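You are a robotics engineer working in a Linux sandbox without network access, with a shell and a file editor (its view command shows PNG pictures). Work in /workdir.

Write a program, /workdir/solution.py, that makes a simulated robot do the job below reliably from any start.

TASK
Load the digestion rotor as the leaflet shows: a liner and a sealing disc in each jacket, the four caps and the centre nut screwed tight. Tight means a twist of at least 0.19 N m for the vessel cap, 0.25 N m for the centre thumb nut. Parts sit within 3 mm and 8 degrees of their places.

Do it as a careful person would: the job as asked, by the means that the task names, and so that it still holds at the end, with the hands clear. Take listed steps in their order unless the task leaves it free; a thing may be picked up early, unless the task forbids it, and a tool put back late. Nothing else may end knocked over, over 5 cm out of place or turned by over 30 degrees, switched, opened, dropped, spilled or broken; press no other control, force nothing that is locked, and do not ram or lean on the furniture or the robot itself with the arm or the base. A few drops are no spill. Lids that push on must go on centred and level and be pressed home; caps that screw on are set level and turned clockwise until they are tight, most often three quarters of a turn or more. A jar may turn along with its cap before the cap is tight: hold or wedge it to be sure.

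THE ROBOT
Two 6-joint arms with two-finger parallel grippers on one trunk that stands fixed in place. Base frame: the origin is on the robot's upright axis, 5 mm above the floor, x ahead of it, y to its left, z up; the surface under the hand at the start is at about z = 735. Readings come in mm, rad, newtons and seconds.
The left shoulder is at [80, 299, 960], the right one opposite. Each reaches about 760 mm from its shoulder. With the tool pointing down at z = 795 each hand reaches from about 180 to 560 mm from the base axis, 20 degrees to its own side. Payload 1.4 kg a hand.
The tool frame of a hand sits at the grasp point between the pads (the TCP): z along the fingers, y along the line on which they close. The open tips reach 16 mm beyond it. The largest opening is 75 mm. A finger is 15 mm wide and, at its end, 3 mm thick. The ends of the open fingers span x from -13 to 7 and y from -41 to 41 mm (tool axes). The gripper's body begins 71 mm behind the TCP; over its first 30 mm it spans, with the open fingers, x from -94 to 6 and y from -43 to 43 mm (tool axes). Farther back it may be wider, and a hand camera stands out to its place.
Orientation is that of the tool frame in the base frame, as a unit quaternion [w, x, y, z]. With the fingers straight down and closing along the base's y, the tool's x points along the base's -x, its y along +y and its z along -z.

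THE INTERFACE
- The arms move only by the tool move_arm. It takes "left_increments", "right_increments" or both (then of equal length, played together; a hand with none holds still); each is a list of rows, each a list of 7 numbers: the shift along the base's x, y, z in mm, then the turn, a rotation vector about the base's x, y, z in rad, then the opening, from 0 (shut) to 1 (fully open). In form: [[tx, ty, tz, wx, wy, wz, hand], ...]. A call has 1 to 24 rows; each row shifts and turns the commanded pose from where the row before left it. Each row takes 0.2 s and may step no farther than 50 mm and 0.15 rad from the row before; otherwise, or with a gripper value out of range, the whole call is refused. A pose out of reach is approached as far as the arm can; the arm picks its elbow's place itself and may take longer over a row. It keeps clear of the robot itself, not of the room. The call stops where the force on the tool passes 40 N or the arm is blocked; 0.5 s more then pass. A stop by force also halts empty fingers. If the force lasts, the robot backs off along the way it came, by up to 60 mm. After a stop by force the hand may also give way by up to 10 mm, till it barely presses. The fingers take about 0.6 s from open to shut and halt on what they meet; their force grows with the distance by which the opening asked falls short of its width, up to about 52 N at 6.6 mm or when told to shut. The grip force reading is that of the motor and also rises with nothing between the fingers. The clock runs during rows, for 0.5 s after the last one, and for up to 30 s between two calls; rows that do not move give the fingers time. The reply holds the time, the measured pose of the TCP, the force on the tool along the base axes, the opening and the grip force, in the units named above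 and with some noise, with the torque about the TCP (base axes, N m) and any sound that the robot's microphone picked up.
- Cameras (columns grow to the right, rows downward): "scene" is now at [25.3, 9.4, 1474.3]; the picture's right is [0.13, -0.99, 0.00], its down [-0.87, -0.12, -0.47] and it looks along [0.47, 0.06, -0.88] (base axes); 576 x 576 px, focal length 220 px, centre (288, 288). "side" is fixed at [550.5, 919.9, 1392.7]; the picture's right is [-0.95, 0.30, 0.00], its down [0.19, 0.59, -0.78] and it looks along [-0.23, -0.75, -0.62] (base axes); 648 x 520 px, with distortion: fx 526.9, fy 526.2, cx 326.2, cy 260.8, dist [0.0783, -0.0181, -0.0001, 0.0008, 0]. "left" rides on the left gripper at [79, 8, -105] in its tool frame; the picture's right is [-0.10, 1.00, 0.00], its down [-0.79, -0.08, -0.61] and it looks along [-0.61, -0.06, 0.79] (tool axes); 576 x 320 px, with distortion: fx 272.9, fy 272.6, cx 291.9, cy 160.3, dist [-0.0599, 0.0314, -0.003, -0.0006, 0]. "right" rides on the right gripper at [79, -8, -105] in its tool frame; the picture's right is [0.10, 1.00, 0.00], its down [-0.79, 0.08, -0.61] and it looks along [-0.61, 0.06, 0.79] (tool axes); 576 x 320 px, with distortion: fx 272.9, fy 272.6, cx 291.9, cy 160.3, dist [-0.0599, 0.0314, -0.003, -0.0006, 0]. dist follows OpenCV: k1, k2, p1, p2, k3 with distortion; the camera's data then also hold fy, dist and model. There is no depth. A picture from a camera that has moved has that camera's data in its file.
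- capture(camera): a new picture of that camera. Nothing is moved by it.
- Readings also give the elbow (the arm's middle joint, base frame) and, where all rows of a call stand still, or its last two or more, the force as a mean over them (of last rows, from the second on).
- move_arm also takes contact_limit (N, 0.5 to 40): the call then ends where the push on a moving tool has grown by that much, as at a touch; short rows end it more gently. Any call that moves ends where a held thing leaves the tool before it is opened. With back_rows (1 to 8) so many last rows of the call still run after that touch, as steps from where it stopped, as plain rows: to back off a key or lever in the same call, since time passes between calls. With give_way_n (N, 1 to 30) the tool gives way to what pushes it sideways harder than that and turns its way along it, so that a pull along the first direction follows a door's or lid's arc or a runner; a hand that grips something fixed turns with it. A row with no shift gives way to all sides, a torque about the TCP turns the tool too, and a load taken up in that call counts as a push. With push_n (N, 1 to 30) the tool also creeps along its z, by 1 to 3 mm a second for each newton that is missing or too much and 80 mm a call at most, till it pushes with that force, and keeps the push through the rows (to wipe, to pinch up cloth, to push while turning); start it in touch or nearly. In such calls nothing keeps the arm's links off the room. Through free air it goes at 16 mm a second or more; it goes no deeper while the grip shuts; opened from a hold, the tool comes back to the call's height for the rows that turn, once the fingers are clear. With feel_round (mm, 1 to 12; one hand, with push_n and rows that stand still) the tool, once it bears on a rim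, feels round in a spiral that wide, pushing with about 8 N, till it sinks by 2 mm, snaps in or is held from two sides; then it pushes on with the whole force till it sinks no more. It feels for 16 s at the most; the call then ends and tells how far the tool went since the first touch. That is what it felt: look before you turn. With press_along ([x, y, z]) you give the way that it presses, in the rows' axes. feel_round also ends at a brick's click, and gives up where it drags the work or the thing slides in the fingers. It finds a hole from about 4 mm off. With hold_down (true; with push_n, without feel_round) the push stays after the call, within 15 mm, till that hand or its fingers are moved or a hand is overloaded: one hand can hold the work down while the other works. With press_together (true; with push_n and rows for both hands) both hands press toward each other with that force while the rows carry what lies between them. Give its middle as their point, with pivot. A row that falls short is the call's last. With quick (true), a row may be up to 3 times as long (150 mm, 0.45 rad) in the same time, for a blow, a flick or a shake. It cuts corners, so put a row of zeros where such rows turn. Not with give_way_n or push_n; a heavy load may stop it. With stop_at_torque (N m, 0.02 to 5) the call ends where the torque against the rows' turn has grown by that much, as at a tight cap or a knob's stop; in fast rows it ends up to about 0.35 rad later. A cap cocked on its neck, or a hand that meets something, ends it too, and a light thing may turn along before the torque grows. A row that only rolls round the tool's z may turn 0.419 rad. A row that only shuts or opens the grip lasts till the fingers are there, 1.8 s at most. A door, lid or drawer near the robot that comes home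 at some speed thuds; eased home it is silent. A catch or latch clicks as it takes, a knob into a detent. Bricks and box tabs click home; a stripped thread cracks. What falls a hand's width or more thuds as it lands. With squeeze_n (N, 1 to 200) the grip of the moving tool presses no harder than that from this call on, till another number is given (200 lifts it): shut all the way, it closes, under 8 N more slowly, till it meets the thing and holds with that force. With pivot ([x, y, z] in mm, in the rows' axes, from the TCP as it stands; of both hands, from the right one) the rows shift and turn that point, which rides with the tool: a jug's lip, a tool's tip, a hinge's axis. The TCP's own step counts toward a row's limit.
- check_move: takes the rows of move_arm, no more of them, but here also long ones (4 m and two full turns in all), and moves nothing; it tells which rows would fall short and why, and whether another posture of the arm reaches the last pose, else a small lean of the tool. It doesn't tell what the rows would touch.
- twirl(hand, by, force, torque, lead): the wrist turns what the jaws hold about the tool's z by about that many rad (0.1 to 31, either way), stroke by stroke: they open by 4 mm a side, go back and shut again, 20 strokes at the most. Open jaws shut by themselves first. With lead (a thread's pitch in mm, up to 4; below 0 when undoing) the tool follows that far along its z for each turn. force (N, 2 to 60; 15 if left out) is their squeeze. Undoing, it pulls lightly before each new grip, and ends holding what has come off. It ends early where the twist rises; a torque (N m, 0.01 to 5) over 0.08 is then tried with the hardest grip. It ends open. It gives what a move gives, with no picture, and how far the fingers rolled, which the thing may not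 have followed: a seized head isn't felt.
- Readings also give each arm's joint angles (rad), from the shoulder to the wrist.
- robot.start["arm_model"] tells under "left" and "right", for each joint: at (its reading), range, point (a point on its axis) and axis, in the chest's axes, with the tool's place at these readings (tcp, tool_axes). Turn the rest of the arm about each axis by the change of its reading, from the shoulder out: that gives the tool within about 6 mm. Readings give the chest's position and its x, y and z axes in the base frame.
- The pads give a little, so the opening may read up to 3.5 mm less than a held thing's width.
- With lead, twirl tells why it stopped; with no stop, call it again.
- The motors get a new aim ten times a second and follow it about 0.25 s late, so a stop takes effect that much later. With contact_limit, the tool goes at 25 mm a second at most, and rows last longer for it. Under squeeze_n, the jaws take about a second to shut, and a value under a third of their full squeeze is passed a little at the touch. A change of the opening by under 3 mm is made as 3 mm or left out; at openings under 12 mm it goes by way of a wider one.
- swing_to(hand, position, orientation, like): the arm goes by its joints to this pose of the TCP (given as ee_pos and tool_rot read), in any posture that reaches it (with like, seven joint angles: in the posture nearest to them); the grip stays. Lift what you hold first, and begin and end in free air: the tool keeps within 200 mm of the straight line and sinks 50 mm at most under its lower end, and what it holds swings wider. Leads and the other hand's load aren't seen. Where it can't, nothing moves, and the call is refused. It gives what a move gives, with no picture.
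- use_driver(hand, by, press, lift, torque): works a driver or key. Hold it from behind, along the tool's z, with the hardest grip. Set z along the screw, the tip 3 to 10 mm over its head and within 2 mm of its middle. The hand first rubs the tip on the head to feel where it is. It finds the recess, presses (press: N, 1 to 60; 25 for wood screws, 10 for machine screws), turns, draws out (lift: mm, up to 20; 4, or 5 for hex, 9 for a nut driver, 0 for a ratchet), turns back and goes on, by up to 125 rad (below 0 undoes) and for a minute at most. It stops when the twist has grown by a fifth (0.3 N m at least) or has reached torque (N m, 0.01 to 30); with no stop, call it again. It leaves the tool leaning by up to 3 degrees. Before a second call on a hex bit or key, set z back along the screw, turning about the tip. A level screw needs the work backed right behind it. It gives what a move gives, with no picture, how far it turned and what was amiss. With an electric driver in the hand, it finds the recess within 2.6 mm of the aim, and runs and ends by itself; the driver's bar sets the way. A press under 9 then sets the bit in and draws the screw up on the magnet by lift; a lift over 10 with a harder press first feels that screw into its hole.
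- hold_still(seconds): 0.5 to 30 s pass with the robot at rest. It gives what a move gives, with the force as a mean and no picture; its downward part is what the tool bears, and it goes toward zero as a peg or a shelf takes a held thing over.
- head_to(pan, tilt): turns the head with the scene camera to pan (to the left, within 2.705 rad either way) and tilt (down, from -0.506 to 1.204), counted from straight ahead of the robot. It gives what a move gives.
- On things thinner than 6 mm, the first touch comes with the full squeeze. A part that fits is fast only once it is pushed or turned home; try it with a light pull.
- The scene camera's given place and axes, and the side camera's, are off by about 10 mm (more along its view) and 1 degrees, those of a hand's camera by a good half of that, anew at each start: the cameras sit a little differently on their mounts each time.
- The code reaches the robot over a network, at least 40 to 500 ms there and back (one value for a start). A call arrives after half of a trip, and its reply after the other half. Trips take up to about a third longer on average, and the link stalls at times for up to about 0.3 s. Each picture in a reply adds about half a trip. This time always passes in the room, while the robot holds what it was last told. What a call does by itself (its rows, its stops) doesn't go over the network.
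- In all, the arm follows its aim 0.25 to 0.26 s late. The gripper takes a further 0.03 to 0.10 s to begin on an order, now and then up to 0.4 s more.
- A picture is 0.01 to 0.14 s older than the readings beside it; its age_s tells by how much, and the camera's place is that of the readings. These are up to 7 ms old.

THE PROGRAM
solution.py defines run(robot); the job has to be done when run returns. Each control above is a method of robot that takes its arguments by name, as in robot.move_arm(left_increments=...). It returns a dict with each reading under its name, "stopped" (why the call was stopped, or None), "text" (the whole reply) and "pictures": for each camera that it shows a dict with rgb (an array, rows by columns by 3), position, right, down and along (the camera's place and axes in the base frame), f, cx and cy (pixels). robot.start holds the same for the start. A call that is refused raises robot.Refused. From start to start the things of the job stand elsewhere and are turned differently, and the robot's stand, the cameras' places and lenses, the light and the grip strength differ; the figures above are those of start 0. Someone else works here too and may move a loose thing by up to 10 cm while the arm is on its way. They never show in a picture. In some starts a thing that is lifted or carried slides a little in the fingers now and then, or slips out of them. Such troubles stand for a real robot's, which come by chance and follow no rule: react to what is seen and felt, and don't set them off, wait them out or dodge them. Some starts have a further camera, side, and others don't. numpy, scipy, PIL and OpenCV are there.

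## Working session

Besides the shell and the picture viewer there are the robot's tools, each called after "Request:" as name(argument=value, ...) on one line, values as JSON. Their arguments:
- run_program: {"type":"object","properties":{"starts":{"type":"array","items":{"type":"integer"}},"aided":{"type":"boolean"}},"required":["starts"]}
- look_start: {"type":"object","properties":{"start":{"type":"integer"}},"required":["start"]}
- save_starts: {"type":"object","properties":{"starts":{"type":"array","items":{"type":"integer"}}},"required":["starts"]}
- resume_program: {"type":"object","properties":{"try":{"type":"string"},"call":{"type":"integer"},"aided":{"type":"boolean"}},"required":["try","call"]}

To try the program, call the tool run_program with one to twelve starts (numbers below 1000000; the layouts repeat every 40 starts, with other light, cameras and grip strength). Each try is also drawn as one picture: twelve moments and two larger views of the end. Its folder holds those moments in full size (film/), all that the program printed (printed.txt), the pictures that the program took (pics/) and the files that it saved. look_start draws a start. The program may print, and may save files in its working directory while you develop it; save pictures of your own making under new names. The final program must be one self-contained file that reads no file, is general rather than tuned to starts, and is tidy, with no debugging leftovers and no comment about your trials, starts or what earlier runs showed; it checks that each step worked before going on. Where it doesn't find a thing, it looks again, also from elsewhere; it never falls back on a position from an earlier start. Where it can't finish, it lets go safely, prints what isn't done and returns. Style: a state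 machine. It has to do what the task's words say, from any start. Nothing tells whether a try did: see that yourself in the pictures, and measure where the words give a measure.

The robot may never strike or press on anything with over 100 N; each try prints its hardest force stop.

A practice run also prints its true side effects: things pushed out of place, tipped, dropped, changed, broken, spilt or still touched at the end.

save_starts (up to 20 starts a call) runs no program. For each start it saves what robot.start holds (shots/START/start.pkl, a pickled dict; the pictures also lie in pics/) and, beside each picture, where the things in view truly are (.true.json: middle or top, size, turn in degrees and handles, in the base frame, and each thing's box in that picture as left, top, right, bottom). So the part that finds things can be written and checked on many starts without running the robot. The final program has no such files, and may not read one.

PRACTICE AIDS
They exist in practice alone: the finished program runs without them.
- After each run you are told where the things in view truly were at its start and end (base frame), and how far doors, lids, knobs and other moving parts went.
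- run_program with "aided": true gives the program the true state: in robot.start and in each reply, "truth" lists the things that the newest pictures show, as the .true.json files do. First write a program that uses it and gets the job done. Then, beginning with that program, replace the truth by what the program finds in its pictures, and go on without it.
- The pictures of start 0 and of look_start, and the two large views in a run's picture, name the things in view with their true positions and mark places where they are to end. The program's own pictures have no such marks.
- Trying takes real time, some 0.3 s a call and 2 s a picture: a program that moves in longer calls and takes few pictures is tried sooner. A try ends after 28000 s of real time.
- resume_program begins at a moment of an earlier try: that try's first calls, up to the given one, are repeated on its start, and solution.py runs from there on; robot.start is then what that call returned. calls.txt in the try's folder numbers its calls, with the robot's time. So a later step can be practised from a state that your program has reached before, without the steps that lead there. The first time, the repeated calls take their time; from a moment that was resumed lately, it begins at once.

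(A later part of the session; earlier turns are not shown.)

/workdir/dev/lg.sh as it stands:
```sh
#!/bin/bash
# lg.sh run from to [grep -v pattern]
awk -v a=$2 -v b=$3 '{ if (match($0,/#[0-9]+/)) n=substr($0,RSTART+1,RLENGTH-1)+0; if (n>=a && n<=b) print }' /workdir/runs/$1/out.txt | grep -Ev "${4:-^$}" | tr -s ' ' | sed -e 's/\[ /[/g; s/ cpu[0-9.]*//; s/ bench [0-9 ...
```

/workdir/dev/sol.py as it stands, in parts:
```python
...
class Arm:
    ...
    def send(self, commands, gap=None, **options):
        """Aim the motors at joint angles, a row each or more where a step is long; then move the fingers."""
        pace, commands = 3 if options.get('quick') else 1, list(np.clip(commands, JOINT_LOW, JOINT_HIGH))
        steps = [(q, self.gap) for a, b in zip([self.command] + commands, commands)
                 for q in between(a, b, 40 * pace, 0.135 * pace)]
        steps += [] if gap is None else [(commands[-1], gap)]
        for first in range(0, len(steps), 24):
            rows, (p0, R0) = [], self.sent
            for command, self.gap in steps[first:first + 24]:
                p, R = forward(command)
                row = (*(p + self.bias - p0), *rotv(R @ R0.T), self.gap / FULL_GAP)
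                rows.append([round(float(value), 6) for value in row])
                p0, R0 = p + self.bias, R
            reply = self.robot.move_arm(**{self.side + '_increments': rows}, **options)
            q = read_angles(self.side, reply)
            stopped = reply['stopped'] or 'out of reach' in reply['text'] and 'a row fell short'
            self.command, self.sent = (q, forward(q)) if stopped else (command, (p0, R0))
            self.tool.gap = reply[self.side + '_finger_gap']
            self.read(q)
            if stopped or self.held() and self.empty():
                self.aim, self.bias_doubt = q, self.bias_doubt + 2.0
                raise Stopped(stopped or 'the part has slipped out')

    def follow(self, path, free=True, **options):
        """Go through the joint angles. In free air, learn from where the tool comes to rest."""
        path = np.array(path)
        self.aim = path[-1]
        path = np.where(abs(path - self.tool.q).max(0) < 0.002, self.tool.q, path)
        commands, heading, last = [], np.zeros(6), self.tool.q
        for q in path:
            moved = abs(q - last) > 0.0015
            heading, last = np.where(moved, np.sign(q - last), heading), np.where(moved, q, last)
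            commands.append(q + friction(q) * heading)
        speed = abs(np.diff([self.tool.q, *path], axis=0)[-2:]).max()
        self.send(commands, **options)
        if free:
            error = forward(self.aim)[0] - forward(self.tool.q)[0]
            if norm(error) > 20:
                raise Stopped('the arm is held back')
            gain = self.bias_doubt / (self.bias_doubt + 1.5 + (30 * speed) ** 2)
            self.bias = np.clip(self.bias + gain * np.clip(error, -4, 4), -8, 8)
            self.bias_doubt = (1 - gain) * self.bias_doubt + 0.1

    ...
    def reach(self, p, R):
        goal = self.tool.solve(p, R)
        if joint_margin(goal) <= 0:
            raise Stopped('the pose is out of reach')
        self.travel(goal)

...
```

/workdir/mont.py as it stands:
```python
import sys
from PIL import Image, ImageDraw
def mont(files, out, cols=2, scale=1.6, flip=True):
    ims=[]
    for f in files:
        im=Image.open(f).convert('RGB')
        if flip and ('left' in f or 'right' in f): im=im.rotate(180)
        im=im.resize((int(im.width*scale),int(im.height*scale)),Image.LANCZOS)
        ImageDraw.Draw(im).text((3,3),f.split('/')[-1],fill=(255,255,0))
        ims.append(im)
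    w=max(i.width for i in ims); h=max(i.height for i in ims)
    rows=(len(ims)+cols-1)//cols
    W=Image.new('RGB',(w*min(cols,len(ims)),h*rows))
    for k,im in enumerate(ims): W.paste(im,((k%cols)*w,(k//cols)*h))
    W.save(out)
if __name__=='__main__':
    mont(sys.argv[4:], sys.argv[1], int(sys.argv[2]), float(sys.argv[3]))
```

Request:
run_program(starts=[41,42,43,44,45,49,54,61], aided=true)

```text
start 41: the program ran to its end; ended at 1719 s after 1036 calls; force stops 0; side effects: none; picture: runs/022_start41/film.png
truly, at the start (base frame, mm): pressure jacket middle [275.0, 287.0, 771.0], turned -121.0 degrees; sample liner middle [421.0, 180.0, 767.0], turned 42.0 degrees; sealing disc middle [308.0, 71.0, 740.0], turned -61.0 degrees; pressure jacket middle [318.0, 359.0, 771.0], turned -164.0 degrees; sample liner middle [390.0, 69.0, 767.0], turned 135.0 degrees; sealing disc middle [601.0, -15.0, 740.0], turned -131.0 degrees; pressure jacket middle [343.0, 191.0, 771.0], turned -50.0 degrees; sample liner middle [528.0, 417.0, 767.0], turned -86.0 degrees; sealing disc middle [293.0, -212.0, 740.0], turned 98.0 degrees; pressure jacket middle [642.0, 273.0, 771.0], turned -99.0 degrees; sample liner middle [327.0, 12.0, 767.0], turned -3.0 degrees; sealing disc middle [227.0, -207.0, 740.0], turned 107.0 degrees; rotor shield middle [681.0, -283.0, 743.0], turned -50.0 degrees; vessel cap middle [362.0, -268.0, 750.0], turned -27.0 degrees; vessel cap middle [559.0, -471.0, 750.0], turned 76.0 degrees; vessel cap middle [244.0, -432.0, 750.0], turned -93.0 degrees
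truly, at the end (base frame, mm): pressure jacket middle [494.0, -115.0, 787.0], turned 143.0 degrees; sample liner middle [495.0, -115.0, 801.0], turned 72.0 degrees; sealing disc middle [424.0, -30.0, 837.0], turned -63.0 degrees; pressure jacket middle [501.0, -37.0, 787.0], turned -38.0 degrees; sample liner middle [417.0, -108.0, 801.0], turned 122.0 degrees; sealing disc middle [417.0, -107.0, 837.0], turned -117.0 degrees; pressure jacket middle [424.0, -30.0, 787.0], turned -97.0 degrees; sample liner middle [424.0, -30.0, 801.0], turned -148.0 degrees; sealing disc middle [501.0, -37.0, 837.0], turned 75.0 degrees; pressure jacket middle [417.0, -108.0, 787.0], turned -97.0 degrees; sample liner middle [501.0, -37.0, 801.0], turned -21.0 degrees; sealing disc middle [495.0, -114.0, 837.0], turned 133.0 degrees; rotor shield middle [460.0, -72.0, 867.0], turned -28.0 degrees; vessel cap middle [417.0, -108.0, 835.0], turned -1.0 degrees; vessel cap middle [501.0, -37.0, 835.0], turned 120.0 degrees; vessel cap middle [424.0, -30.0, 835.0], turned 62.0 degrees
t1719 w2582 n1036 [4, 4, 4, 4, 1, 1] 5 survey1 search1 choose22 inspec6 approa21 grasp21 carry31 align28 insert25 releas18 check18 set_do3 recove9 screw5 finish1 report1

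start 42: the program ran to its end; ended at 1443 s after 957 calls; force stops 0; side effects: none; picture: runs/022_start42/film.png
truly, at the start (base frame, mm): pressure jacket middle [280.0, 105.0, 786.0], turned 10.0 degrees; sample liner middle [342.0, 86.0, 782.0], turned -16.0 degrees; sealing disc middle [352.0, 174.0, 755.0], turned 106.0 degrees; pressure jacket middle [403.0, 100.0, 786.0], turned -176.0 degrees; sample liner middle [489.0, 213.0, 782.0], turned 8.0 degrees; sealing disc middle [359.0, -18.0, 755.0], turned -66.0 degrees; pressure jacket middle [410.0, 297.0, 786.0], turned 84.0 degrees; sample liner middle [432.0, 390.0, 782.0], turned -87.0 degrees; sealing disc middle [301.0, -265.0, 755.0], turned -26.0 degrees; pressure jacket middle [702.0, 322.0, 786.0], turned -46.0 degrees; sample liner middle [646.0, -77.0, 782.0], turned -111.0 degrees; sealing disc middle [321.0, -348.0, 755.0], turned -84.0 degrees; rotor shield middle [566.0, -275.0, 758.0], turned -18.0 degrees; vessel cap middle [310.0, -106.0, 765.0], turned 176.0 degrees; vessel cap middle [600.0, -470.0, 765.0], turned 6.0 degrees; vessel cap middle [400.0, -425.0, 765.0], turned 113.0 degrees
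truly, at the end (base frame, mm): pressure jacket middle [518.0, -115.0, 802.0], turned -159.0 degrees; sample liner middle [440.0, -105.0, 816.0], turned -46.0 degrees; sealing disc middle [528.0, -37.0, 852.0], turned 65.0 degrees; pressure jacket middle [440.0, -105.0, 802.0], turned -160.0 degrees; sample liner middle [528.0, -37.0, 816.0], turned -37.0 degrees; sealing disc middle [518.0, -114.0, 852.0], turned -162.0 degrees; pressure jacket middle [450.0, -27.0, 802.0], turned 21.0 degrees; sample liner middle [450.0, -28.0, 816.0], turned -150.0 degrees; sealing disc middle [450.0, -28.0, 852.0], turned 20.0 degrees; pressure jacket middle [527.0, -37.0, 802.0], turned -159.0 degrees; sample liner middle [518.0, -115.0, 816.0], turned -103.0 degrees; sealing disc middle [440.0, -105.0, 852.0], turned -33.0 degrees; rotor shield middle [483.0, -71.0, 883.0], turned -32.0 degrees; vessel cap middle [518.0, -115.0, 850.0], turned 127.0 degrees; vessel cap middle [450.0, -27.0, 850.0], turned 11.0 degrees; vessel cap middle [527.0, -37.0, 850.0], turned 160.0 degrees
t1443 w2240 n957 [4, 4, 4, 4, 1, 1] 5 survey1 search3 choose22 inspec5 approa19 grasp19 carry18 align20 insert20 releas18 check18 set_do2 recove1 screw5 finish1 report1

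start 43: the program ran to its end; ended at 1468 s after 826 calls; force stops 0; side effects: none; picture: runs/022_start43/film.png
truly, at the start (base frame, mm): pressure jacket middle [383.0, 478.0, 770.0], turned -60.0 degrees; sample liner middle [584.0, 286.0, 766.0], turned 92.0 degrees; sealing disc middle [237.0, 412.0, 739.0], turned 82.0 degrees; pressure jacket middle [438.0, 280.0, 770.0], turned 20.0 degrees; sample liner middle [291.0, 330.0, 766.0], turned -148.0 degrees; sealing disc middle [295.0, 85.0, 739.0], turned -42.0 degrees; pressure jacket middle [333.0, 409.0, 770.0], turned -82.0 degrees; sample liner middle [378.0, 593.0, 766.0], turned 75.0 degrees; sealing disc middle [365.0, -26.0, 739.0], turned -130.0 degrees; pressure jacket middle [371.0, 270.0, 770.0], turned -114.0 degrees; sample liner middle [415.0, 363.0, 766.0], turned 126.0 degrees; sealing disc middle [336.0, 175.0, 739.0], turned -165.0 degrees; rotor shield middle [509.0, -54.0, 742.0], turned -86.0 degrees; vessel cap middle [712.0, 10.0, 749.0], turned 148.0 degrees; vessel cap middle [717.0, -153.0, 749.0], turned 43.0 degrees; vessel cap middle [641.0, -271.0, 749.0], turned 124.0 degrees
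truly, at the end (base frame, mm): pressure jacket middle [440.0, 173.0, 786.0], turned -146.0 degrees; sample liner middle [526.0, 103.0, 800.0], turned 69.0 degrees; sealing disc middle [449.0, 95.0, 836.0], turned -63.0 degrees; pressure jacket middle [526.0, 104.0, 786.0], turned -26.0 degrees; sample liner middle [449.0, 95.0, 800.0], turned 91.0 degrees; sealing disc middle [518.0, 182.0, 836.0], turned 26.0 degrees; pressure jacket middle [518.0, 181.0, 786.0], turned -86.0 degrees; sample liner middle [440.0, 172.0, 800.0], turned -13.0 degrees; sealing disc middle [440.0, 172.0, 836.0], turned -110.0 degrees; pressure jacket middle [449.0, 95.0, 786.0], turned -87.0 degrees; sample liner middle [518.0, 182.0, 800.0], turned 121.0 degrees; sealing disc middle [526.0, 103.0, 836.0], turned -164.0 degrees; rotor shield middle [483.0, 138.0, 867.0], turned -48.0 degrees; vessel cap middle [518.0, 181.0, 834.0], turned 170.0 degrees; vessel cap middle [526.0, 104.0, 834.0], turned 132.0 degrees; vessel cap middle [440.0, 173.0, 834.0], turned 153.0 degrees
t1468 w2310 n826 [4, 4, 4, 4, 1, 1] 5 survey1 search1 choose21 inspec4 approa20 grasp20 carry18 align18 insert18 releas18 check18 screw5 set_do2 finish1 report1

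start 44: the program ran to its end; ended at 1331 s after 862 calls; force stops 0; side effects: none; picture: runs/022_start44/film.png
truly, at the start (base frame, mm): pressure jacket middle [303.0, 433.0, 784.0], turned 6.0 degrees; sample liner middle [522.0, 442.0, 780.0], turned -99.0 degrees; sealing disc middle [458.0, 168.0, 753.0], turned -117.0 degrees; pressure jacket middle [417.0, 413.0, 784.0], turned 76.0 degrees; sample liner middle [342.0, 265.0, 780.0], turned -74.0 degrees; sealing disc middle [399.0, 226.0, 753.0], turned 78.0 degrees; pressure jacket middle [273.0, 238.0, 784.0], turned -72.0 degrees; sample liner middle [299.0, 333.0, 780.0], turned -150.0 degrees; sealing disc middle [385.0, -189.0, 753.0], turned 31.0 degrees; pressure jacket middle [619.0, 225.0, 784.0], turned -70.0 degrees; sample liner middle [609.0, 63.0, 780.0], turned -89.0 degrees; sealing disc middle [267.0, -294.0, 753.0], turned -2.0 degrees; rotor shield middle [513.0, -255.0, 756.0], turned -173.0 degrees; vessel cap middle [539.0, -409.0, 763.0], turned -165.0 degrees; vessel cap middle [300.0, -162.0, 763.0], turned -166.0 degrees; vessel cap middle [428.0, -457.0, 763.0], turned -91.0 degrees
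truly, at the end (base frame, mm): pressure jacket middle [405.0, -31.0, 800.0], turned -160.0 degrees; sample liner middle [415.0, 46.0, 814.0], turned -168.0 degrees; sealing disc middle [493.0, 34.0, 850.0], turned -100.0 degrees; pressure jacket middle [416.0, 46.0, 800.0], turned 19.0 degrees; sample liner middle [405.0, -31.0, 814.0], turned -63.0 degrees; sealing disc middle [482.0, -43.0, 850.0], turned 51.0 degrees; pressure jacket middle [493.0, 35.0, 800.0], turned 20.0 degrees; sample liner middle [493.0, 35.0, 814.0], turned 162.0 degrees; sealing disc middle [404.0, -31.0, 850.0], turned 48.0 degrees; pressure jacket middle [482.0, -42.0, 800.0], turned 139.0 degrees; sample liner middle [482.0, -42.0, 814.0], turned 174.0 degrees; sealing disc middle [415.0, 46.0, 850.0], turned 12.0 degrees; rotor shield middle [448.0, 2.0, 881.0], turned 37.0 degrees; vessel cap middle [493.0, 35.0, 848.0], turned -99.0 degrees; vessel cap middle [416.0, 46.0, 848.0], turned -139.0 degrees; vessel cap middle [482.0, -42.0, 848.0], turned -87.0 degrees
t1331 w2010 n862 [4, 4, 4, 4, 1, 0] 4 survey1 search3 choose25 inspec3 approa21 grasp20 carry18 align26 insert26 releas17 check17 set_do3 screw4 finish2 recove1 report1

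start 45: the program ran to its end; ended at 1695 s after 1205 calls; force stops 0; side effects: none; picture: runs/022_start45/film.png
truly, at the start (base frame, mm): pressure jacket middle [292.0, 35.0, 786.0], turned 139.0 degrees; sample liner middle [206.0, 245.0, 782.0], turned -140.0 degrees; sealing disc middle [258.0, -149.0, 755.0], turned -46.0 degrees; pressure jacket middle [379.0, 322.0, 786.0], turned 56.0 degrees; sample liner middle [337.0, 389.0, 782.0], turned 25.0 degrees; sealing disc middle [556.0, 119.0, 755.0], turned 21.0 degrees; pressure jacket middle [407.0, 506.0, 786.0], turned 121.0 degrees; sample liner middle [538.0, 268.0, 782.0], turned -74.0 degrees; sealing disc middle [350.0, -201.0, 755.0], turned -87.0 degrees; pressure jacket middle [517.0, 460.0, 786.0], turned -152.0 degrees; sample liner middle [307.0, 281.0, 782.0], turned 19.0 degrees; sealing disc middle [286.0, 136.0, 755.0], turned 47.0 degrees; rotor shield middle [488.0, -180.0, 758.0], turned 28.0 degrees; vessel cap middle [322.0, -273.0, 765.0], turned 95.0 degrees; vessel cap middle [495.0, -382.0, 765.0], turned 81.0 degrees; vessel cap middle [654.0, -9.0, 765.0], turned 155.0 degrees
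truly, at the end (base frame, mm): pressure jacket middle [473.0, 80.0, 802.0], turned -144.0 degrees; sample liner middle [473.0, 80.0, 816.0], turned -96.0 degrees; sealing disc middle [473.0, 80.0, 852.0], turned 77.0 degrees; pressure jacket middle [484.0, 3.0, 802.0], turned -25.0 degrees; sample liner middle [483.0, 3.0, 816.0], turned -13.0 degrees; sealing disc middle [396.0, 70.0, 852.0], turned -13.0 degrees; pressure jacket middle [396.0, 69.0, 802.0], turned 36.0 degrees; sample liner middle [395.0, 69.0, 816.0], turned -108.0 degrees; sealing disc middle [406.0, -8.0, 852.0], turned -65.0 degrees; pressure jacket middle [407.0, -8.0, 802.0], turned -145.0 degrees; sample liner middle [406.0, -8.0, 816.0], turned -51.0 degrees; sealing disc middle [483.0, 2.0, 852.0], turned 50.0 degrees; rotor shield middle [440.0, 35.0, 882.0], turned -109.0 degrees; vessel cap middle [407.0, -8.0, 850.0], turned 122.0 degrees; vessel cap middle [484.0, 3.0, 850.0], turned 79.0 degrees; vessel cap middle [396.0, 69.0, 850.0], turned 169.0 degrees
t1695 w2669 n1205 [4, 4, 4, 4, 1, 1] 5 survey1 search2 choose24 inspec4 approa22 grasp21 carry21 align33 insert32 releas18 check18 recove1 screw5 set_do3 finish1 report1

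start 49: the program ran to its end; ended at 525 s after 322 calls; force stops 0; side effects: none; picture: runs/022_start49/film.png
truly, at the start (base frame, mm): pressure jacket middle [268.0, -118.0, 772.0], turned 82.0 degrees; sample liner middle [427.0, 164.0, 768.0], turned -45.0 degrees; sealing disc middle [272.0, 146.0, 741.0], turned 133.0 degrees; pressure jacket middle [246.0, 313.0, 772.0], turned -81.0 degrees; sample liner middle [593.0, 450.0, 768.0], turned 72.0 degrees; sealing disc middle [259.0, -197.0, 741.0], turned -72.0 degrees; pressure jacket middle [390.0, 363.0, 772.0], turned -159.0 degrees; sample liner middle [578.0, 152.0, 768.0], turned -77.0 degrees; sealing disc middle [195.0, -20.0, 741.0], turned -103.0 degrees; pressure jacket middle [583.0, 358.0, 772.0], turned -144.0 degrees; sample liner middle [338.0, 185.0, 768.0], turned -2.0 degrees; sealing disc middle [270.0, -261.0, 741.0], turned 120.0 degrees; rotor shield middle [630.0, -178.0, 744.0], turned 98.0 degrees; vessel cap middle [381.0, -171.0, 751.0], turned -71.0 degrees; vessel cap middle [474.0, -408.0, 751.0], turned -71.0 degrees; vessel cap middle [560.0, -28.0, 751.0], turned 160.0 degrees
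truly, at the end (base frame, mm): pressure jacket middle [375.0, -20.0, 788.0], turned 27.0 degrees; sample liner middle [427.0, 164.0, 768.0], turned -45.0 degrees; sealing disc middle [272.0, 146.0, 741.0], turned 133.0 degrees; pressure jacket middle [453.0, -25.0, 788.0], turned -36.0 degrees; sample liner middle [593.0, 450.0, 768.0], turned 72.0 degrees; sealing disc middle [259.0, -197.0, 741.0], turned -72.0 degrees; pressure jacket middle [379.0, 57.0, 788.0], turned 146.0 degrees; sample liner middle [578.0, 152.0, 768.0], turned -77.0 degrees; sealing disc middle [195.0, -20.0, 741.0], turned -103.0 degrees; pressure jacket middle [295.0, -96.0, 772.0], turned 46.0 degrees; sample liner middle [338.0, 185.0, 768.0], turned -2.0 degrees; sealing disc middle [270.0, -261.0, 741.0], turned 120.0 degrees; rotor shield middle [630.0, -178.0, 744.0], turned 98.0 degrees; vessel cap middle [381.0, -171.0, 751.0], turned -71.0 degrees; vessel cap middle [474.0, -408.0, 751.0], turned -71.0 degrees; vessel cap middle [560.0, -28.0, 751.0], turned 160.0 degrees
t525 w633 n322 [3, 0, 0, 0, 0, 0] 0 survey1 search1 choose8 inspec8 approa8 grasp8 carry44 align3 insert3 releas3 check3 recove40 set_do5 finish1 report1

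start 54: the program ran to its end; ended at 2134 s after 1423 calls; force stops 0; side effects: mw cap is still touched; picture: runs/022_start54/film.png
truly, at the start (base frame, mm): pressure jacket middle [585.0, 198.0, 790.0], turned -91.0 degrees; sample liner middle [508.0, 561.0, 786.0], turned 107.0 degrees; sealing disc middle [322.0, 392.0, 759.0], turned -142.0 degrees; pressure jacket middle [264.0, 122.0, 790.0], turned 89.0 degrees; sample liner middle [285.0, 560.0, 786.0], turned -176.0 degrees; sealing disc middle [227.0, 200.0, 759.0], turned -156.0 degrees; pressure jacket middle [189.0, 465.0, 790.0], turned -177.0 degrees; sample liner middle [327.0, 489.0, 786.0], turned 74.0 degrees; sealing disc middle [222.0, 285.0, 759.0], turned -96.0 degrees; pressure jacket middle [380.0, 313.0, 790.0], turned 114.0 degrees; sample liner middle [520.0, 477.0, 786.0], turned 70.0 degrees; sealing disc middle [563.0, 263.0, 759.0], turned 26.0 degrees; rotor shield middle [465.0, -51.0, 762.0], turned -83.0 degrees; vessel cap middle [482.0, -213.0, 769.0], turned 172.0 degrees; vessel cap middle [708.0, -129.0, 769.0], turned 39.0 degrees; vessel cap middle [348.0, -130.0, 769.0], turned 116.0 degrees
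truly, at the end (base frame, mm): pressure jacket middle [303.0, 81.0, 806.0], turned 65.0 degrees; sample liner middle [489.0, 100.0, 805.0], turned -164.0 degrees; sealing disc middle [499.0, 118.0, 834.0], turned -50.0 degrees; pressure jacket middle [258.0, 144.0, 806.0], turned -55.0 degrees; sample liner middle [321.0, 190.0, 820.0], turned -119.0 degrees; sealing disc middle [303.0, 80.0, 856.0], turned 158.0 degrees; pressure jacket middle [321.0, 190.0, 806.0], turned -55.0 degrees; sample liner middle [303.0, 80.0, 820.0], turned -99.0 degrees; sealing disc middle [321.0, 190.0, 856.0], turned 113.0 degrees; pressure jacket middle [485.0, 93.0, 793.0], turned -94.0 degrees; sample liner middle [257.0, 144.0, 820.0], turned -126.0 degrees; sealing disc middle [258.0, 143.0, 856.0], turned -168.0 degrees; rotor shield middle [465.0, -51.0, 762.0], turned -83.0 degrees; vessel cap middle [321.0, 190.0, 854.0], turned 85.0 degrees; vessel cap middle [363.0, 128.0, 801.0], turned 20.0 degrees; vessel cap middle [175.0, 229.0, 774.0], turned -12.0 degrees
t2134 w3394 n1423 [4, 4, 4, 1, 0, 0] 1 survey1 search16 choose53 inspec4 approa38 grasp29 carry40 align52 insert32 releas17 check17 recove40 screw3 set_do36 finish3 report1

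start 61: the program ran to its end; ended at 258 s after 168 calls; force stops 0; side effects: none; picture: runs/022_start61/film.png
truly, at the start (base frame, mm): pressure jacket middle [302.0, 213.0, 779.0], turned -86.0 degrees; sample liner middle [375.0, 240.0, 775.0], turned 13.0 degrees; sealing disc middle [183.0, -153.0, 748.0], turned 47.0 degrees; pressure jacket middle [534.0, 404.0, 779.0], turned 2.0 degrees; sample liner middle [372.0, 146.0, 775.0], turned 170.0 degrees; sealing disc middle [242.0, 35.0, 748.0], turned -72.0 degrees; pressure jacket middle [268.0, 141.0, 779.0], turned 48.0 degrees; sample liner middle [563.0, 28.0, 775.0], turned -147.0 degrees; sealing disc middle [516.0, -115.0, 748.0], turned -2.0 degrees; pressure jacket middle [276.0, 308.0, 779.0], turned -169.0 degrees; sample liner middle [289.0, 421.0, 775.0], turned 96.0 degrees; sealing disc middle [243.0, 224.0, 748.0], turned -100.0 degrees; rotor shield middle [405.0, -220.0, 751.0], turned -90.0 degrees; vessel cap middle [562.0, -350.0, 758.0], turned 14.0 degrees; vessel cap middle [261.0, -235.0, 758.0], turned 65.0 degrees; vessel cap middle [551.0, -208.0, 758.0], turned 170.0 degrees
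truly, at the end (base frame, mm): pressure jacket middle [352.0, 23.0, 795.0], turned -89.0 degrees; sample liner middle [375.0, 240.0, 775.0], turned 13.0 degrees; sealing disc middle [183.0, -153.0, 748.0], turned 47.0 degrees; pressure jacket middle [354.0, -55.0, 795.0], turned 32.0 degrees; sample liner middle [372.0, 146.0, 775.0], turned 170.0 degrees; sealing disc middle [242.0, 35.0, 748.0], turned -72.0 degrees; pressure jacket middle [430.0, 25.0, 795.0], turned 32.0 degrees; sample liner middle [563.0, 28.0, 775.0], turned -147.0 degrees; sealing disc middle [516.0, -115.0, 748.0], turned -2.0 degrees; pressure jacket middle [276.0, 308.0, 779.0], turned -169.0 degrees; sample liner middle [289.0, 421.0, 775.0], turned 96.0 degrees; sealing disc middle [243.0, 224.0, 748.0], turned -100.0 degrees; rotor shield middle [405.0, -220.0, 751.0], turned -90.0 degrees; vessel cap middle [562.0, -350.0, 758.0], turned 14.0 degrees; vessel cap middle [261.0, -235.0, 758.0], turned 65.0 degrees; vessel cap middle [551.0, -208.0, 758.0], turned 170.0 degrees
t258 w287 n168 [3, 0, 0, 0, 0, 0] 0 survey1 search3 choose16 inspec13 approa3 grasp3 carry3 align3 insert3 releas3 check3 recove10 finish1 report1
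```

```bash
cd /workdir; python dev/sm.py '022*' | sed -e 's/022_start//; s/a row fell short/SHORT/g; s/the arm is held back/HELD/g; s/the pose is out of reach/OOR/g' | cut -c1-900; grep -h "out of reach, app" runs/022*/out.txt | sed 's/.*can: row [0-9]* (row [0-9]*: //; s/; short.*//' | sort | uniq -c
```

```text
41  SEARCH13 J J J90:gcaiaiaiaiacaiacaiacai[down] J250:gcair(F z733.6 l0.3) J282:gc <HELD>[REC293]c <HELD>[REC295]c <HELD>[REC297]c <HELD>[REC299]c <HELD>[REC301]c <HELD>[REC303]c <HELD>[REC305]c <HELD>[REC307]c <HELD>[REC309][down] J L L L L D D D495:gca(HT)ir D526:g[down] D C564:gcairS(18.89) C637:gcairS(19.00)(T z-2.3 l2.5) C725:gcairS(19.27) C816:gcairS(18.95) S N928:gcairS(38.22) finish
42  SEARCH13 J J J SEARCH144 J153:g[down] <SHORT>[REC164][down] J176:gcaiair SEARCH220 L L L L D D365:gcair(F z765.1 l0.4) D384:gcaiair D C432:gcairS(18.76) C502:gcairS(18.85) C611:gcairS(18.87) C722:gcairS(18.84) S N844:gcairS(37.92) finish
43  SEARCH14 J J J J L L L L D D D D C316:gcair(T z0.8 l5.1)S(18.89) C403:gcairS(18.86) C481:g[down] C500:gcairS(18.80) C597:g[down] C612:gcairS(18.96) S N726:gcairS(38.19) finish
44  SEARCH14 J J J J116:g[down] J L158:gcaiair L L L226:g[down] L D264:gcaiair D D D C366:gcairS(18.99) C438:gcairS(18.67) C518:gcairS(18.90) C634:gcairS(19.24) S735:gcaiaiaiaiaiaiai[down] S N850: SEARCH854 SEARCH855 finish <SHORT>[REC857] finish <Not done: 1 x centre nut not in place>
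45  SEARCH14 J J J87:gcair(F z742.4 l0.2) J L L L L219: <SHORT>[REC220] L D D D D C334:gcairS(18.92) C417:gcairS(18.82) C522:gcairS(19.31) C620:g[down] SEARCH639 C643:gcairS(18.90) S720:gcaiaiaiaiaiacaiai[down] S N928:gcaiaiaiaiaiaiai[down] N1101:gcairS(38.07) finish
49  SEARCH13 J J J127:gcair(F z731.6 l0.4) J157:gc <HELD>[REC166]c <HELD>[REC168]c <HELD>[REC170]c <HELD>[REC172]c <HELD>[REC174]c <HELD>[REC176]c <HELD>[REC178]c <HELD>[REC180]c <HELD>[REC182][down] J192:gc <HELD>[REC201]c <HELD>[REC203]c <HELD>[REC205]c <HELD>[REC207]c <HELD>[REC209]c <HELD>[REC211]c <HELD>[REC213]c <HELD>[REC215]c <HELD>[REC217][down] J227:gc <HELD>[REC236]c <HELD>[REC238]c <HELD>[REC240]c <HELD>[REC242]c <HELD>[REC244]c <HELD>[REC246]c <HELD>[REC248]c <HELD>[REC250]c <HELD>[REC252][down] J262:gc <HELD>[REC271]c <HELD>[REC273]c <HELD>[REC275]c <HELD>[REC277]c <HELD>[REC279]c <HELD>[REC281]c <HELD>[REC283]c <HELD>[REC285]c <HELD>[REC287][down] J297:gc <HELD>[REC306]c <HELD>[REC308]c <HELD>[REC310]c <HELD>[REC312]c <HELD> finish[down] <Not done: 1 x jacket not in place, 4 x liner not in place, 4 x sealing disc not in place, >
54  SEARCH14 J J J J L L L L D D D D C328:gcair(F z770.0 l0.5) SEARCH351 <SHORT>[REC358] C361:g <DROP5>[REC371] SEARCH374 C417:gcairS(18.98)(T z-4.4 l1.3) C500:gcairS <SHORT>[REC617]S(41.21)(F z766.6 l0.0) SEARCH635 C641:g[down] C657:gcaiacaiaiaiacaiacaiacai[down] C835:gcaiaiaiaiaiaiacai[down] C1009:gc <DROP4>[REC1021] SEARCH1024 C1030:(FLIP) C1033:g[down] C1048:gca(HF)[down] SEARCH1065 C1069: SEARCH1072 C1083:gcair(F z767.8 l1.7) SEARCH1115 C1118: SEARCH1121 C1132: SEARCH1135 C1138: SEARCH1141 C1144: SEARCH1147 C1150: C1153: SEARCH1157 C1169:g[down] SEARCH1189 C1193:g[down] SEARCH1209 C1213:gca <HELD>[REC1222]ca <HELD>[REC1238]ca <HELD>[REC1242]ca <HELD>[REC1246]ca <HELD>[REC1250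]ca <HELD>[REC1254]ca <HELD>[REC1258]ca <HELD>[REC1262]ca <HELD>[REC1266][down] C1275:gcaiaca <HELD>[REC1312]ca <HELD>[REC1316]ca <HELD>[REC1320]ca <HELD>[REC1324]cair(F z761.2 l1.6) SEARCH1347 C1350: C1353:g[do
61  SEARCH12 J <SHORT>[REC56] J J <SHORT>[REC130] <SHORT>[REC134] <SHORT>[REC138] <SHORT>[REC142] <SHORT>[REC146] <SHORT>[REC150] <SHORT>[REC154] <SHORT>[REC158] <SHORT>[REC162] SEARCH165 SEARCH166 finish <Not done: 1 x jacket not in place, 4 x liner not in place, 4 x sealing disc not in place, >
      1 joint 6 at its end (1 is at the shoulder)
      1 the arm can't take that pose from this posture
      1 the arm is stretched
     12 the arm would meet the robot's body
```

```bash
cd /workdir && dev/lg.sh 022_start49 163 169 "truth|held|look"; for s in 42 44 45 54 61; do grep -B1 -h -m2 "out of reach, app" runs/022_start$s/out.txt | tr -s ' ' | sed 's/hand out of reach, approached as far as the arm can//' | cut -c1-170; done
```

```text
 #163 move l n1 t253 p [585.7 358.1 808. ] e [1.7 0.5 -0.3] [0 12 -22 13 1 -1] F [8 0 0] Tz 0.05 gap 56.5
 #164 move l n2 t255 p [584.6 357.3 808. ] e [0.7 -0.4 -0.3] [-1 14 -27 23 1 -1] F [-5 -1 0] Tz 0.01 gap 36.2
 #165 move l n6 t256 p [583.7 357.3 841.5] e [-1.1 -0.3 -6.6] [0 28 -30 24 0 0] F [0 -1 -4] Tz 0.02 gap 36.2
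== #165 t256 w270 carry jacket 4 [588.3 354.1 764.9] left cost 0.0 tilt 0.40 yaw -0.13 
 #166 move l n20 t261 p [392.8 52.4 903.2] e [13. -8.7 40.2] [2 -61 -65 42 -2 -7] F [0 0 20] Tz -0.04 gap 36.2
== #166 t261 w277 recover jacket 4 [398.7 41.4 827.4] left cost 0.0 tilt 0.40 yaw -0.84 
 #167 move l n6 t263 p [392.2 53.4 941. ] e [-1. 0.8 -2.8] [2 10 -5 10 -4 1] F [0 1 -4] Tz 0.01 gap 36.2
== #167 t263 w279 carry jacket 4 [396.6 42.5 864.4] left cost 0.0 tilt 0.40 yaw -0.84 
 #168 move l n5 t265 p [397.1 50.7 903. ] e [17. -10.2 39.8] [2 -59 -61 18 5 -2] F [-1 1 16] Tz 0.01 gap 36.2
== #168 t265 w282 recover jacket 4 [404.4 39.2 827.4] left cost 0.0 tilt 0.40 yaw -0.84 
 #169 move l n6 t267 p [397.5 52.4 941.4] e [0. 1.5 -2.2] [3 12 -12 16 0 0] F [-4 4 -4] Tz -0.06 gap 36.2
== #169 t267 w285 carry jacket 4 [403.6 41.3 865.1] left cost 0.0 tilt 0.40 yaw -0.84 
 #164 move l n24 t269 p [700.4 321.7 912.4] e [458.3 317.3 53.6] [ 960 1192 -2149 974 249 249] F [-9 -1 -2] Tz 0.01 gap 36.2
 | left : row 2 (row 2: the arm is stretched; short by 11.0 mm and 0.0 rad)
 #857 move l n24 t1316 p [ 224.3 -231.8 822. ] e [ -5.3 -745.5 -236.7] [-2001 1482 -1288 9 -831 -1306] F [ 0 -3 -1] Tz 0.04 gap 56.3
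 | left : row 2 (row 2: the arm can't take that pose from this posture; short by 27.0 mm and 0.052 rad)
 #220 move l n18 t302 p [207.9 241.7 879.5] e [ 1.7 -3.5 14.4] [-13 -8 -55 71 -1 9] F [ 0 -1 2] Tz -0.02 gap 52.8
 | left : row 18 (row 18: the arm would meet the robot's body; short by 8.0 mm and 0.0 rad)
 #358 move l n12 t490 p [161.7 272.9 968.7] e [ 6.8 -3.1 5. ] [ 43 95 -53 -15 19 228] F [2 1 2] Tz 0.03 gap 74.8
 | left : row 9 (row 9: the arm would meet the robot's body; short by 1.0 mm and 0.052 rad)
--
 #617 move l n2 t1015 p [390.6 189.8 873.9] e [4. 0. 1.9] [-11 22 -49 43 30 -32] F [-4 0 0] Tz 0.04 gap 0.0
 | left : row 1 (row 1: joint 6 at its end (1 is at the shoulder); short by 5.0 mm and 0.017 rad)
 #56 move l n13 t99 p [248.9 283.2 898. ] e [ 25.8 -15.2 11. ] [-85 85 -93 -13 12 14] F [ 4 -2 1] Tz -0.01 gap 74.9
 | left : row 11 (row 11: the arm would meet the robot's body; short by 3.0 mm and 0.0 rad)
--
 #130 move l n10 t200 p [238. 316.4 911.7] e [15.3 17. 25.1] [ 104 54 -133 86 -10 -4] F [4 2 2] Tz -0.04 gap 74.9
 | left : row 9 (row 9: the arm would meet the robot's body; short by 24.0 mm and 0.07 rad)
```

```bash
cd /workdir && dev/lg.sh 022_start49 146 155 "truth|held|move|REL"; echo; dev/lg.sh 022_start41 272 279 "truth|held|move|REL"; echo;  dev/lg.sh 022_start42 381 385 "held|move|REL"
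```

```text
 #147 look left rotor [415.8 12.4] -1.656 r77 s92 j86 c100 c99 c89 l88
== #149 t235 w247 insert jacket 1 [451.9 -30.8 769.9] left cost 0.3 tilt 0.30 yaw -0.49 
== #151 t238 w251 release jacket 1 [452.2 -31.2 746.4] left cost 0.3 tilt 0.30 yaw -0.49 
== #153 t241 w253 check jacket 1 [453. -31.3 747.6] left cost 0.3 tilt 0.30 yaw -0.49 
 #154 look left rotor [415.9 12.5] -0.086 r64 s90 j85 c100 c100 l82 !r[416. 12.]
 SEATED jacket False 414.0 -70.3 731.6 lean 0.4 sup 0.86
== #154 t241 w254 choose
 #155 look scene rotor [415.8 11.7] -0.082 r58 s93 j69 c100 c100 c99 d97 d99 d98 l93 l98 l100 !j[597. 353.]
== #155 t241 w256 inspect jacket 4 [597.4 353.5 731.5] left cost 0.0 tilt 0.40 yaw -0.13 

== #272 t370 w449 insert jacket 3 [499.2 -39.1 769.6] right cost 1.1 tilt 0.30 yaw 0.30 
== #274 t373 w454 release jacket 3 [500. -40. 744.2] right cost 1.1 tilt 0.30 yaw 0.30 
== #276 t376 w457 check jacket 3 [503.2 -38.6 749.6] right cost 1.1 tilt 0.30 yaw 0.30 
 #277 look right rotor [455.7 -75.2] 3.037 r77 s89 j86 d100 !r[456. -75.]
 SEATED jacket False 542.2 -77.6 733.6 lean 0.3 sup 0.95
== #277 t376 w458 choose
 #278 look scene rotor [455.8 -74.8] 3.035 r54 j97 j71 c64 d96 d96 d99 l99 l100 l99 l99 n100
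== #278 t376 w460 inspect jacket 1 [274.1 290.1 729.7] left cost 2.2 tilt 0.60 yaw -1.18 

== #382 t552 w611 check sealing disc 12 [534. -41. 845.6] right cost 0.0 tilt 0.50 yaw 0.39 
 #383 look right rotor [488.6 -73.3] -1.709 r54 j96 !j[-39. 40.]
 SEATED disc False 534.0 -41.0 765.1 lean 0.4 sup 1.00
== #383 t552 w612 choose
 #384 look scene rotor [489. -73.5] -1.708 r87 j91 j91 c99 c100 d99 d99
 truth [528.0, -38.0, 852.0] [-5.5 2.2 0.9] yaw 69.0 -6.4 tilt 0
== #384 t552 w614 approach sealing disc 11 [363.4 -19.7 745.2] right cost 0.1 tilt 0.40 yaw 1.18 
```

```bash
cd /workdir && for a in "41 90 175" "44 735 815" "45 720 850" "45 928 1060"; do set -- $a; echo "== $a"; dev/lg.sh 022_start$1 $2 $3 | grep -E "REL|== .* insert|FLATS" | awk '/REL/{r=$3" "$4" "$5" t"$6} /FLATS/{printf "%s; ", $0} /insert/{printf "[%s %s] ", $2, r}'; echo; done; dev/lg.sh 022_start44 742 756 "truth"
```

```text
== 41 90 175
 FLATS True 0.95 -1.8;  FLATS True 0.60 -1.9; [#115 -3.4 -0.3 1.4 t0.7] [#135 -2.7 0.5 1.4 t0.7] [#156 -3.0 -0.7 1.0 t0.7] 
== 44 735 815
[#754 1.5 -5.3 -0.9 t0.4] [#762 2.6 -4.9 -1.4 t0.4] [#767 2.4 -4.6 -1.0 t0.4] [#771 2.0 -5.1 0.1 t0.4] [#778 2.3 -4.1 -1.6 t0.4] [#794 2.0 -4.7 -1.5 t0.4] [#801 0.8 -3.0 -1.7 t0.4] 
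== 45 720 850
[#752 -1.5 2.3 0.3 t0.4] [#774 -1.4 1.9 -0.4 t0.4] [#796 -1.1 2.3 -0.3 t0.4] [#818 0.6 0.3 -0.7 t0.4] [#840 -0.6 0.1 -0.9 t0.4] 
== 45 928 1060
[#960 ] [#982 ] [#1004 ] [#1026 ] [#1048 ] 
 #742 move r n2 t1158 p [513.3 -253.1 781.1] e [1.4 -0.6 1.1] [-2 -3 2 -7 -9 -36] F [0 0 1] Tz 0.07 gap 37.1
 #743 move r n6 t1160 p [510.9 -253.5 814.6] e [-4.1 -0.2 -7.5] [0 15 2 6 -2 -14] F [1 -1 -7] Tz 0.09 gap 37.1
== #743 t1160 w1762 carry shield 0 [503.6 -265.7 780.1] right cost 0.1 tilt 0.40 yaw 0.13 
 #744 move r n19 t1164 p [450.2 13.6 966. ] e [-0.9 -2.6 -0.7] [-3 -2 4 4 -6 -26] F [2 2 -1] Tz -0.06 gap 37.1
== #744 t1164 w1767 align shield 0 [450.8 -8. 930.3] right cost 0.1 tilt 0.40 yaw 1.31 
 #745 look right rotor [451.5 -4.6] -1.732 s87
 held [1.2 0.1 -0.2] lean 0.9 sup 0.88
 REL shield 2.4 -4.9 -1.3 0.4
 #746 move r n4 t1166 p [449.9 14.4 946.9] e [-0.2 -2.4 -3.1] [-3 17 -22 23 -7 -28] F [5 3 0] Tz -0.01 gap 37.1
 #747 move r n1 t1167 p [449.8 14.5 947. ] e [-0.3 -2.2 -3. ] [-3 17 -22 23 -7 -28] F [6 3 1] Tz -0.03 gap 37.1
 #748 move r n1 t1168 p [449.7 14.4 947. ] e [-0.4 -2.4 -2.9] [-3 16 -21 23 -7 -28] F [3 3 0] Tz -0.01 gap 37.1
 #749 move r n1 t1168 p [449.6 14.4 946.9] e [-0.5 -2.3 -3.1] [-3 16 -19 22 -7 -28] F [1 0 -2] Tz -0.03 gap 37.1
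 #750 look right rotor [451.5 -4.6] -1.732 s89
 held [1.2 0.1 -0.2] lean 1.4 sup 0.89
 REL shield 1.9 -5.4 -1.3 0.4
 #751 move r n1 t1170 p [450.1 14.6 947.8] e [-0. -2.2 -2.1] [-3 15 -20 21 -6 -28] F [-3 -3 -4] Tz 0.02 gap 37.1
 #752 move r n1 t1170 p [449.8 15.1 947.9] e [-0.3 -1.7 -2. ] [-2 15 -21 21 -6 -28] F [-2 -2 -3] Tz -0.03 gap 37.1
 #753 move r n1 t1171 p [450.7 15.8 949.6] e [0.6 -1. -0.3] [-2 14 -26 21 -6 -28] F [-3 -3 -4] Tz -0.03 gap 37.1
 #754 look right rotor [451.5 -4.6] -1.732 s87
 held [1.2 0.1 -0.2] lean 0.9 sup 0.88
 REL shield 1.5 -5.3 -0.9 0.4
== #754 t1171 w1778 insert shield 0 [451.8 -5.7 914.4] right cost 0.1 tilt 0.40 yaw 1.31 
 #755 move r n7 t1174 p [449.8 18.6 946.7] e [-0. 1.7 12.8] [3 -4 -41 33 -5 -27] F [8 4 6] Tz -0.05 gap 37.1
 #756 move r n3 t1175 p [450.1 19.6 951.4] e [-0.2 0.7 -1.5] [1 16 -23 17 -2 -21] F [-3 -2 -2] Tz 0.05 gap 37.1
== #756 t1175 w1784 align shield 0 [450.6 -1. 916.7] right cost 0.1 tilt 0.40 yaw 1.31 
```

```bash
cd /workdir && dev/lg.sh 022_start41 100 135 "truth|move"; python mont.py v/a.png 2 0.75 runs/022_start41/v0115.jpg runs/022_start49/v0147.jpg runs/022_start45/v0960.jpg runs/022_start44/v0754.jpg
```

```text
== #100 t172 w189 align jacket 3 [499.4 -31.2 775.1] left cost 5.4 tilt 0.70 yaw -1.60 
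 #101 look left rotor [456.9 -72.7] -1.663 r88 s86 j85 j90 j95 d68
 held [-0.6 -0.5 3.7] lean 2.8 sup 0.90
 REL jacket -3.2 0.6 1.3 0.7
 #106 look left rotor [456.8 -72.6] -1.660 r86 s88 j80 j78 j96 d60
 held [-0.9 -0.5 4.1] lean 1.7 sup 0.78
 REL jacket -3.4 0.5 1.1 0.7
 #111 look left rotor [456.9 -72.4] -1.659 r87 s90 j84 j92 j97 d62
 held [-0.8 -0.6 4. ] lean 1.3 sup 0.93
 REL jacket -3.0 -0.1 1.1 0.7
 #115 look left rotor [456.9 -72.3] -1.658 r85 s88 j82 j89 j93 d60
 held [-0.8 -0.6 4. ] lean 1.2 sup 0.89
 REL jacket -3.4 -0.3 1.4 0.7
== #115 t186 w208 insert jacket 3 [498.6 -35.8 765. ] left cost 5.4 tilt 0.70 yaw -1.60 
== #117 t190 w213 align jacket 3 [501.9 -41.5 780.5] left cost 5.4 tilt 0.70 yaw -1.60 
 #118 look left rotor [457. -72.4] -1.660 r88 s86 j85 j90 j97 d62
 held [-0.9 -0.6 4. ] lean 0.9 sup 0.90
 REL jacket -3.5 0.0 0.8 0.7
 #123 look left rotor [456.9 -72.4] -1.660 r86 s86 j86 j87 j92 d62
 held [-0.8 -0.6 4.1] lean 1.6 sup 0.87
 REL jacket -3.5 -0.1 1.0 0.7
 #128 look left rotor [456.7 -72.6] -1.660 r86 s86 j86 j88 j93 d64
 held [-0.8 -0.6 4.1] lean 1.3 sup 0.88
 REL jacket -3.0 0.7 1.4 0.7
 #133 look left rotor [456.8 -72.6] -1.660 r85 s87 j80 j87 j92 d64
 held [-0.8 -0.6 4.1] lean 1.3 sup 0.88
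 REL jacket -2.7 0.5 1.4 0.7
== #135 t206 w235 insert jacket 3 [500.2 -36.1 765.2] left cost 5.4 tilt 0.70 yaw -1.60 Traceback (most recent call last):
  File "/workdir/mont.py", line 17, in <module>
    mont(sys.argv[4:], sys.argv[1], int(sys.argv[2]), float(sys.argv[3]))
    ~~~~^^^^^^^^^^^^^^^^^^^^^^^^^^^^^^^^^^^^^^^^^^^^^^^^^^^^^^^^^^^^^^^^^
  File "/workdir/mont.py", line 6, in mont
    im=Image.open(f).convert('RGB')
       ~~~~~~~~~~^^^
    fp = builtins.open(filename, "rb")
FileNotFoundError: [Errno 2] No such file or directory: 'runs/022_start45/v0960.jpg'
```

```bash
cd /workdir && dev/lg.sh 022_start45 938 963 "truth" | cut -c1-120;  python mont.py v/a.png 2 0.75 runs/022_start41/v0115.jpg runs/022_start49/v0147.jpg $(ls runs/022_start45/v095*.jpg | tail -1) runs/022_start44/v0754.jpg
```

```text
 #938 move r n2 t1344 p [338.8 -372.7 769.5] e [-1.3 -8.4 1.5] [-3 -4 -1 3 -51 -22] F [0 0 0] Tz 0.07 gap 36.5
 #939 move r n6 t1346 p [341.2 -376.6 810.3] e [1.9 -3.8 0.7] [0 3 -4 -7 -23 -9] F [0 0 -3] Tz 0.06 gap 36.5
== #939 t1346 w2025 carry centre nut 17 [349.4 -376.1 786.2] right cost 1.0 tilt 0.40 yaw -0.26 
 #940 move r n16 t1350 p [443.2 28.9 954.9] e [1.7 -5.7 -0.8] [0 -35 67 -44 -38 -18] F [-10 -10 -6] Tz -0.01 gap 36.5
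== #940 t1350 w2030 align centre nut 17 [450. 32.7 928.8] right cost 1.0 tilt 0.40 yaw 0.79 
 #941 look right rotor [447. 39.2] 1.714 r90 s97 n94
 held [0.6 0.1 1.2] lean 1.9 sup 0.95
 #942 move r n4 t1352 p [440.8 26.7 936.9] e [1.1 -7.5 -1.4] [0 -23 47 -23 -42 -14] F [4 3 0] Tz 0.01 gap 36.5
 #943 move r n1 t1353 p [440.8 27. 935.6] e [0.8 -6.8 -2.6] [0 -22 49 -27 -37 -14] F [3 2 1] Tz -0.03 gap 36.5
 #944 move r n1 t1354 p [440.8 26.9 935.5] e [0.9 -7.1 -2.8] [-1 -21 48 -25 -37 -14] F [0 1 0] Tz -0.04 gap 36.5
 #945 move r n1 t1355 p [440.8 26.9 935.5] e [0.8 -6.8 -2.8] [0 -22 49 -26 -37 -14] F [0 0 -1] Tz -0.03 gap 36.5
 #946 look right rotor [447. 38.9] 1.713 r97 s100 n92
 held [0.4 0.1 1.4] lean 1.7 sup 0.92
 #947 move r n1 t1356 p [440.8 26.9 935.5] e [0.5 -6.3 -3.2] [2 -20 47 -25 -39 -14] F [-1 -2 -1] Tz -0.05 gap 36.5
 #948 move r n1 t1357 p [440.8 26.9 935.5] e [0.5 -6.3 -3.2] [2 -20 47 -25 -39 -14] F [-2 -2 -2] Tz -0.01 gap 36.5
 #949 move r n1 t1358 p [440.8 26.9 935.5] e [0.5 -6.3 -3.2] [2 -20 47 -25 -39 -14] F [-2 -2 -2] Tz -0.04 gap 36.5
 #950 move r n1 t1358 p [440.9 27. 935.7] e [0.6 -6.2 -3. ] [2 -19 45 -25 -39 -14] F [-4 -2 -2] Tz -0.03 gap 36.5
 #951 look right rotor [447. 38.9] 1.713 r97 s100 n92
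 held [0.3 0.1 1.5] lean 1.8 sup 0.93
 #952 move r n1 t1360 p [441.5 25.8 937.8] e [0.9 -6.7 -1. ] [0 -18 36 -15 -38 -14] F [-2 -2 -2] Tz -0.07 gap 36.5
 #953 move r n1 t1360 p [441.5 26.6 938.9] e [0.8 -6. 0.1] [1 -17 30 -12 -38 -14] F [-4 -4 -3] Tz -0.01 gap 36.5
 #954 move r n1 t1361 p [441.6 26.6 938.9] e [1.1 -6.2 0.1] [1 -18 31 -13 -38 -14] F [-4 -4 -2] Tz -0.03 gap 36.5
 #955 move r n1 t1362 p [442.1 27.3 940.8] e [1.9 -5.8 2. ] [0 -16 21 -8 -38 -14] F [-9 -8 -4] Tz 0.03 gap 36.5
 #956 look right rotor [447.6 38.2] 1.713 r93 s100 n91
 held [0.2 0.1 1.6] lean 1.7 sup 0.92
 #957 move r n1 t1363 p [444. 25.3 941.3] e [2.7 -6.2 2.7] [-2 -17 21 -9 -37 -15] F [-1 0 -2] Tz -0.08 gap 36.5
 #958 move r n1 t1364 p [441.3 25.4 938.3] e [1. -7.2 -0.4] [-1 -18 32 -11 -39 -16] F [-2 0 0] Tz -0.07 gap 36.5
 #959 move r n1 t1365 p [441.4 25.2 938.3] e [1. -7.4 -0.4] [-1 -18 32 -10 -39 -16] F [1 0 1] Tz -0.02 gap 36.5
 #960 move r n1 t1366 p [441.4 25.1 938.3] e [0.6 -7.1 -0.4] [0 -18 32 -10 -39 -16] F [0 0 0] Tz -0.06 gap 36.5
== #960 t1366 w2055 insert centre nut 17 [448.6 30.4 911.8] right cost 1.0 tilt 0.40 yaw 0.79 
 #961 move r n6 t1368 p [442.1 25.2 934. ] e [1.4 -7. 9.3] [-1 -34 24 -4 -39 -15] F [4 4 2] Tz -0.05 gap 36.5
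 #962 move r n3 t1369 p [440.9 19. 934. ] e [-1.3 -6.2 -8.5] [-1 -9 47 -22 -22 -5] F [-6 -6 -4] Tz 0.06 gap 36.5
== #962 t1369 w2060 align centre nut 17 [448.7 23.8 907.6] right cost 1.0 tilt 0.40 yaw 0.79 
 #963 look right rotor [447.3 38.3] 1.712 r97 s96 n94
 held [0.2 0.1 1.6] lean 2.7 sup 0.95
```

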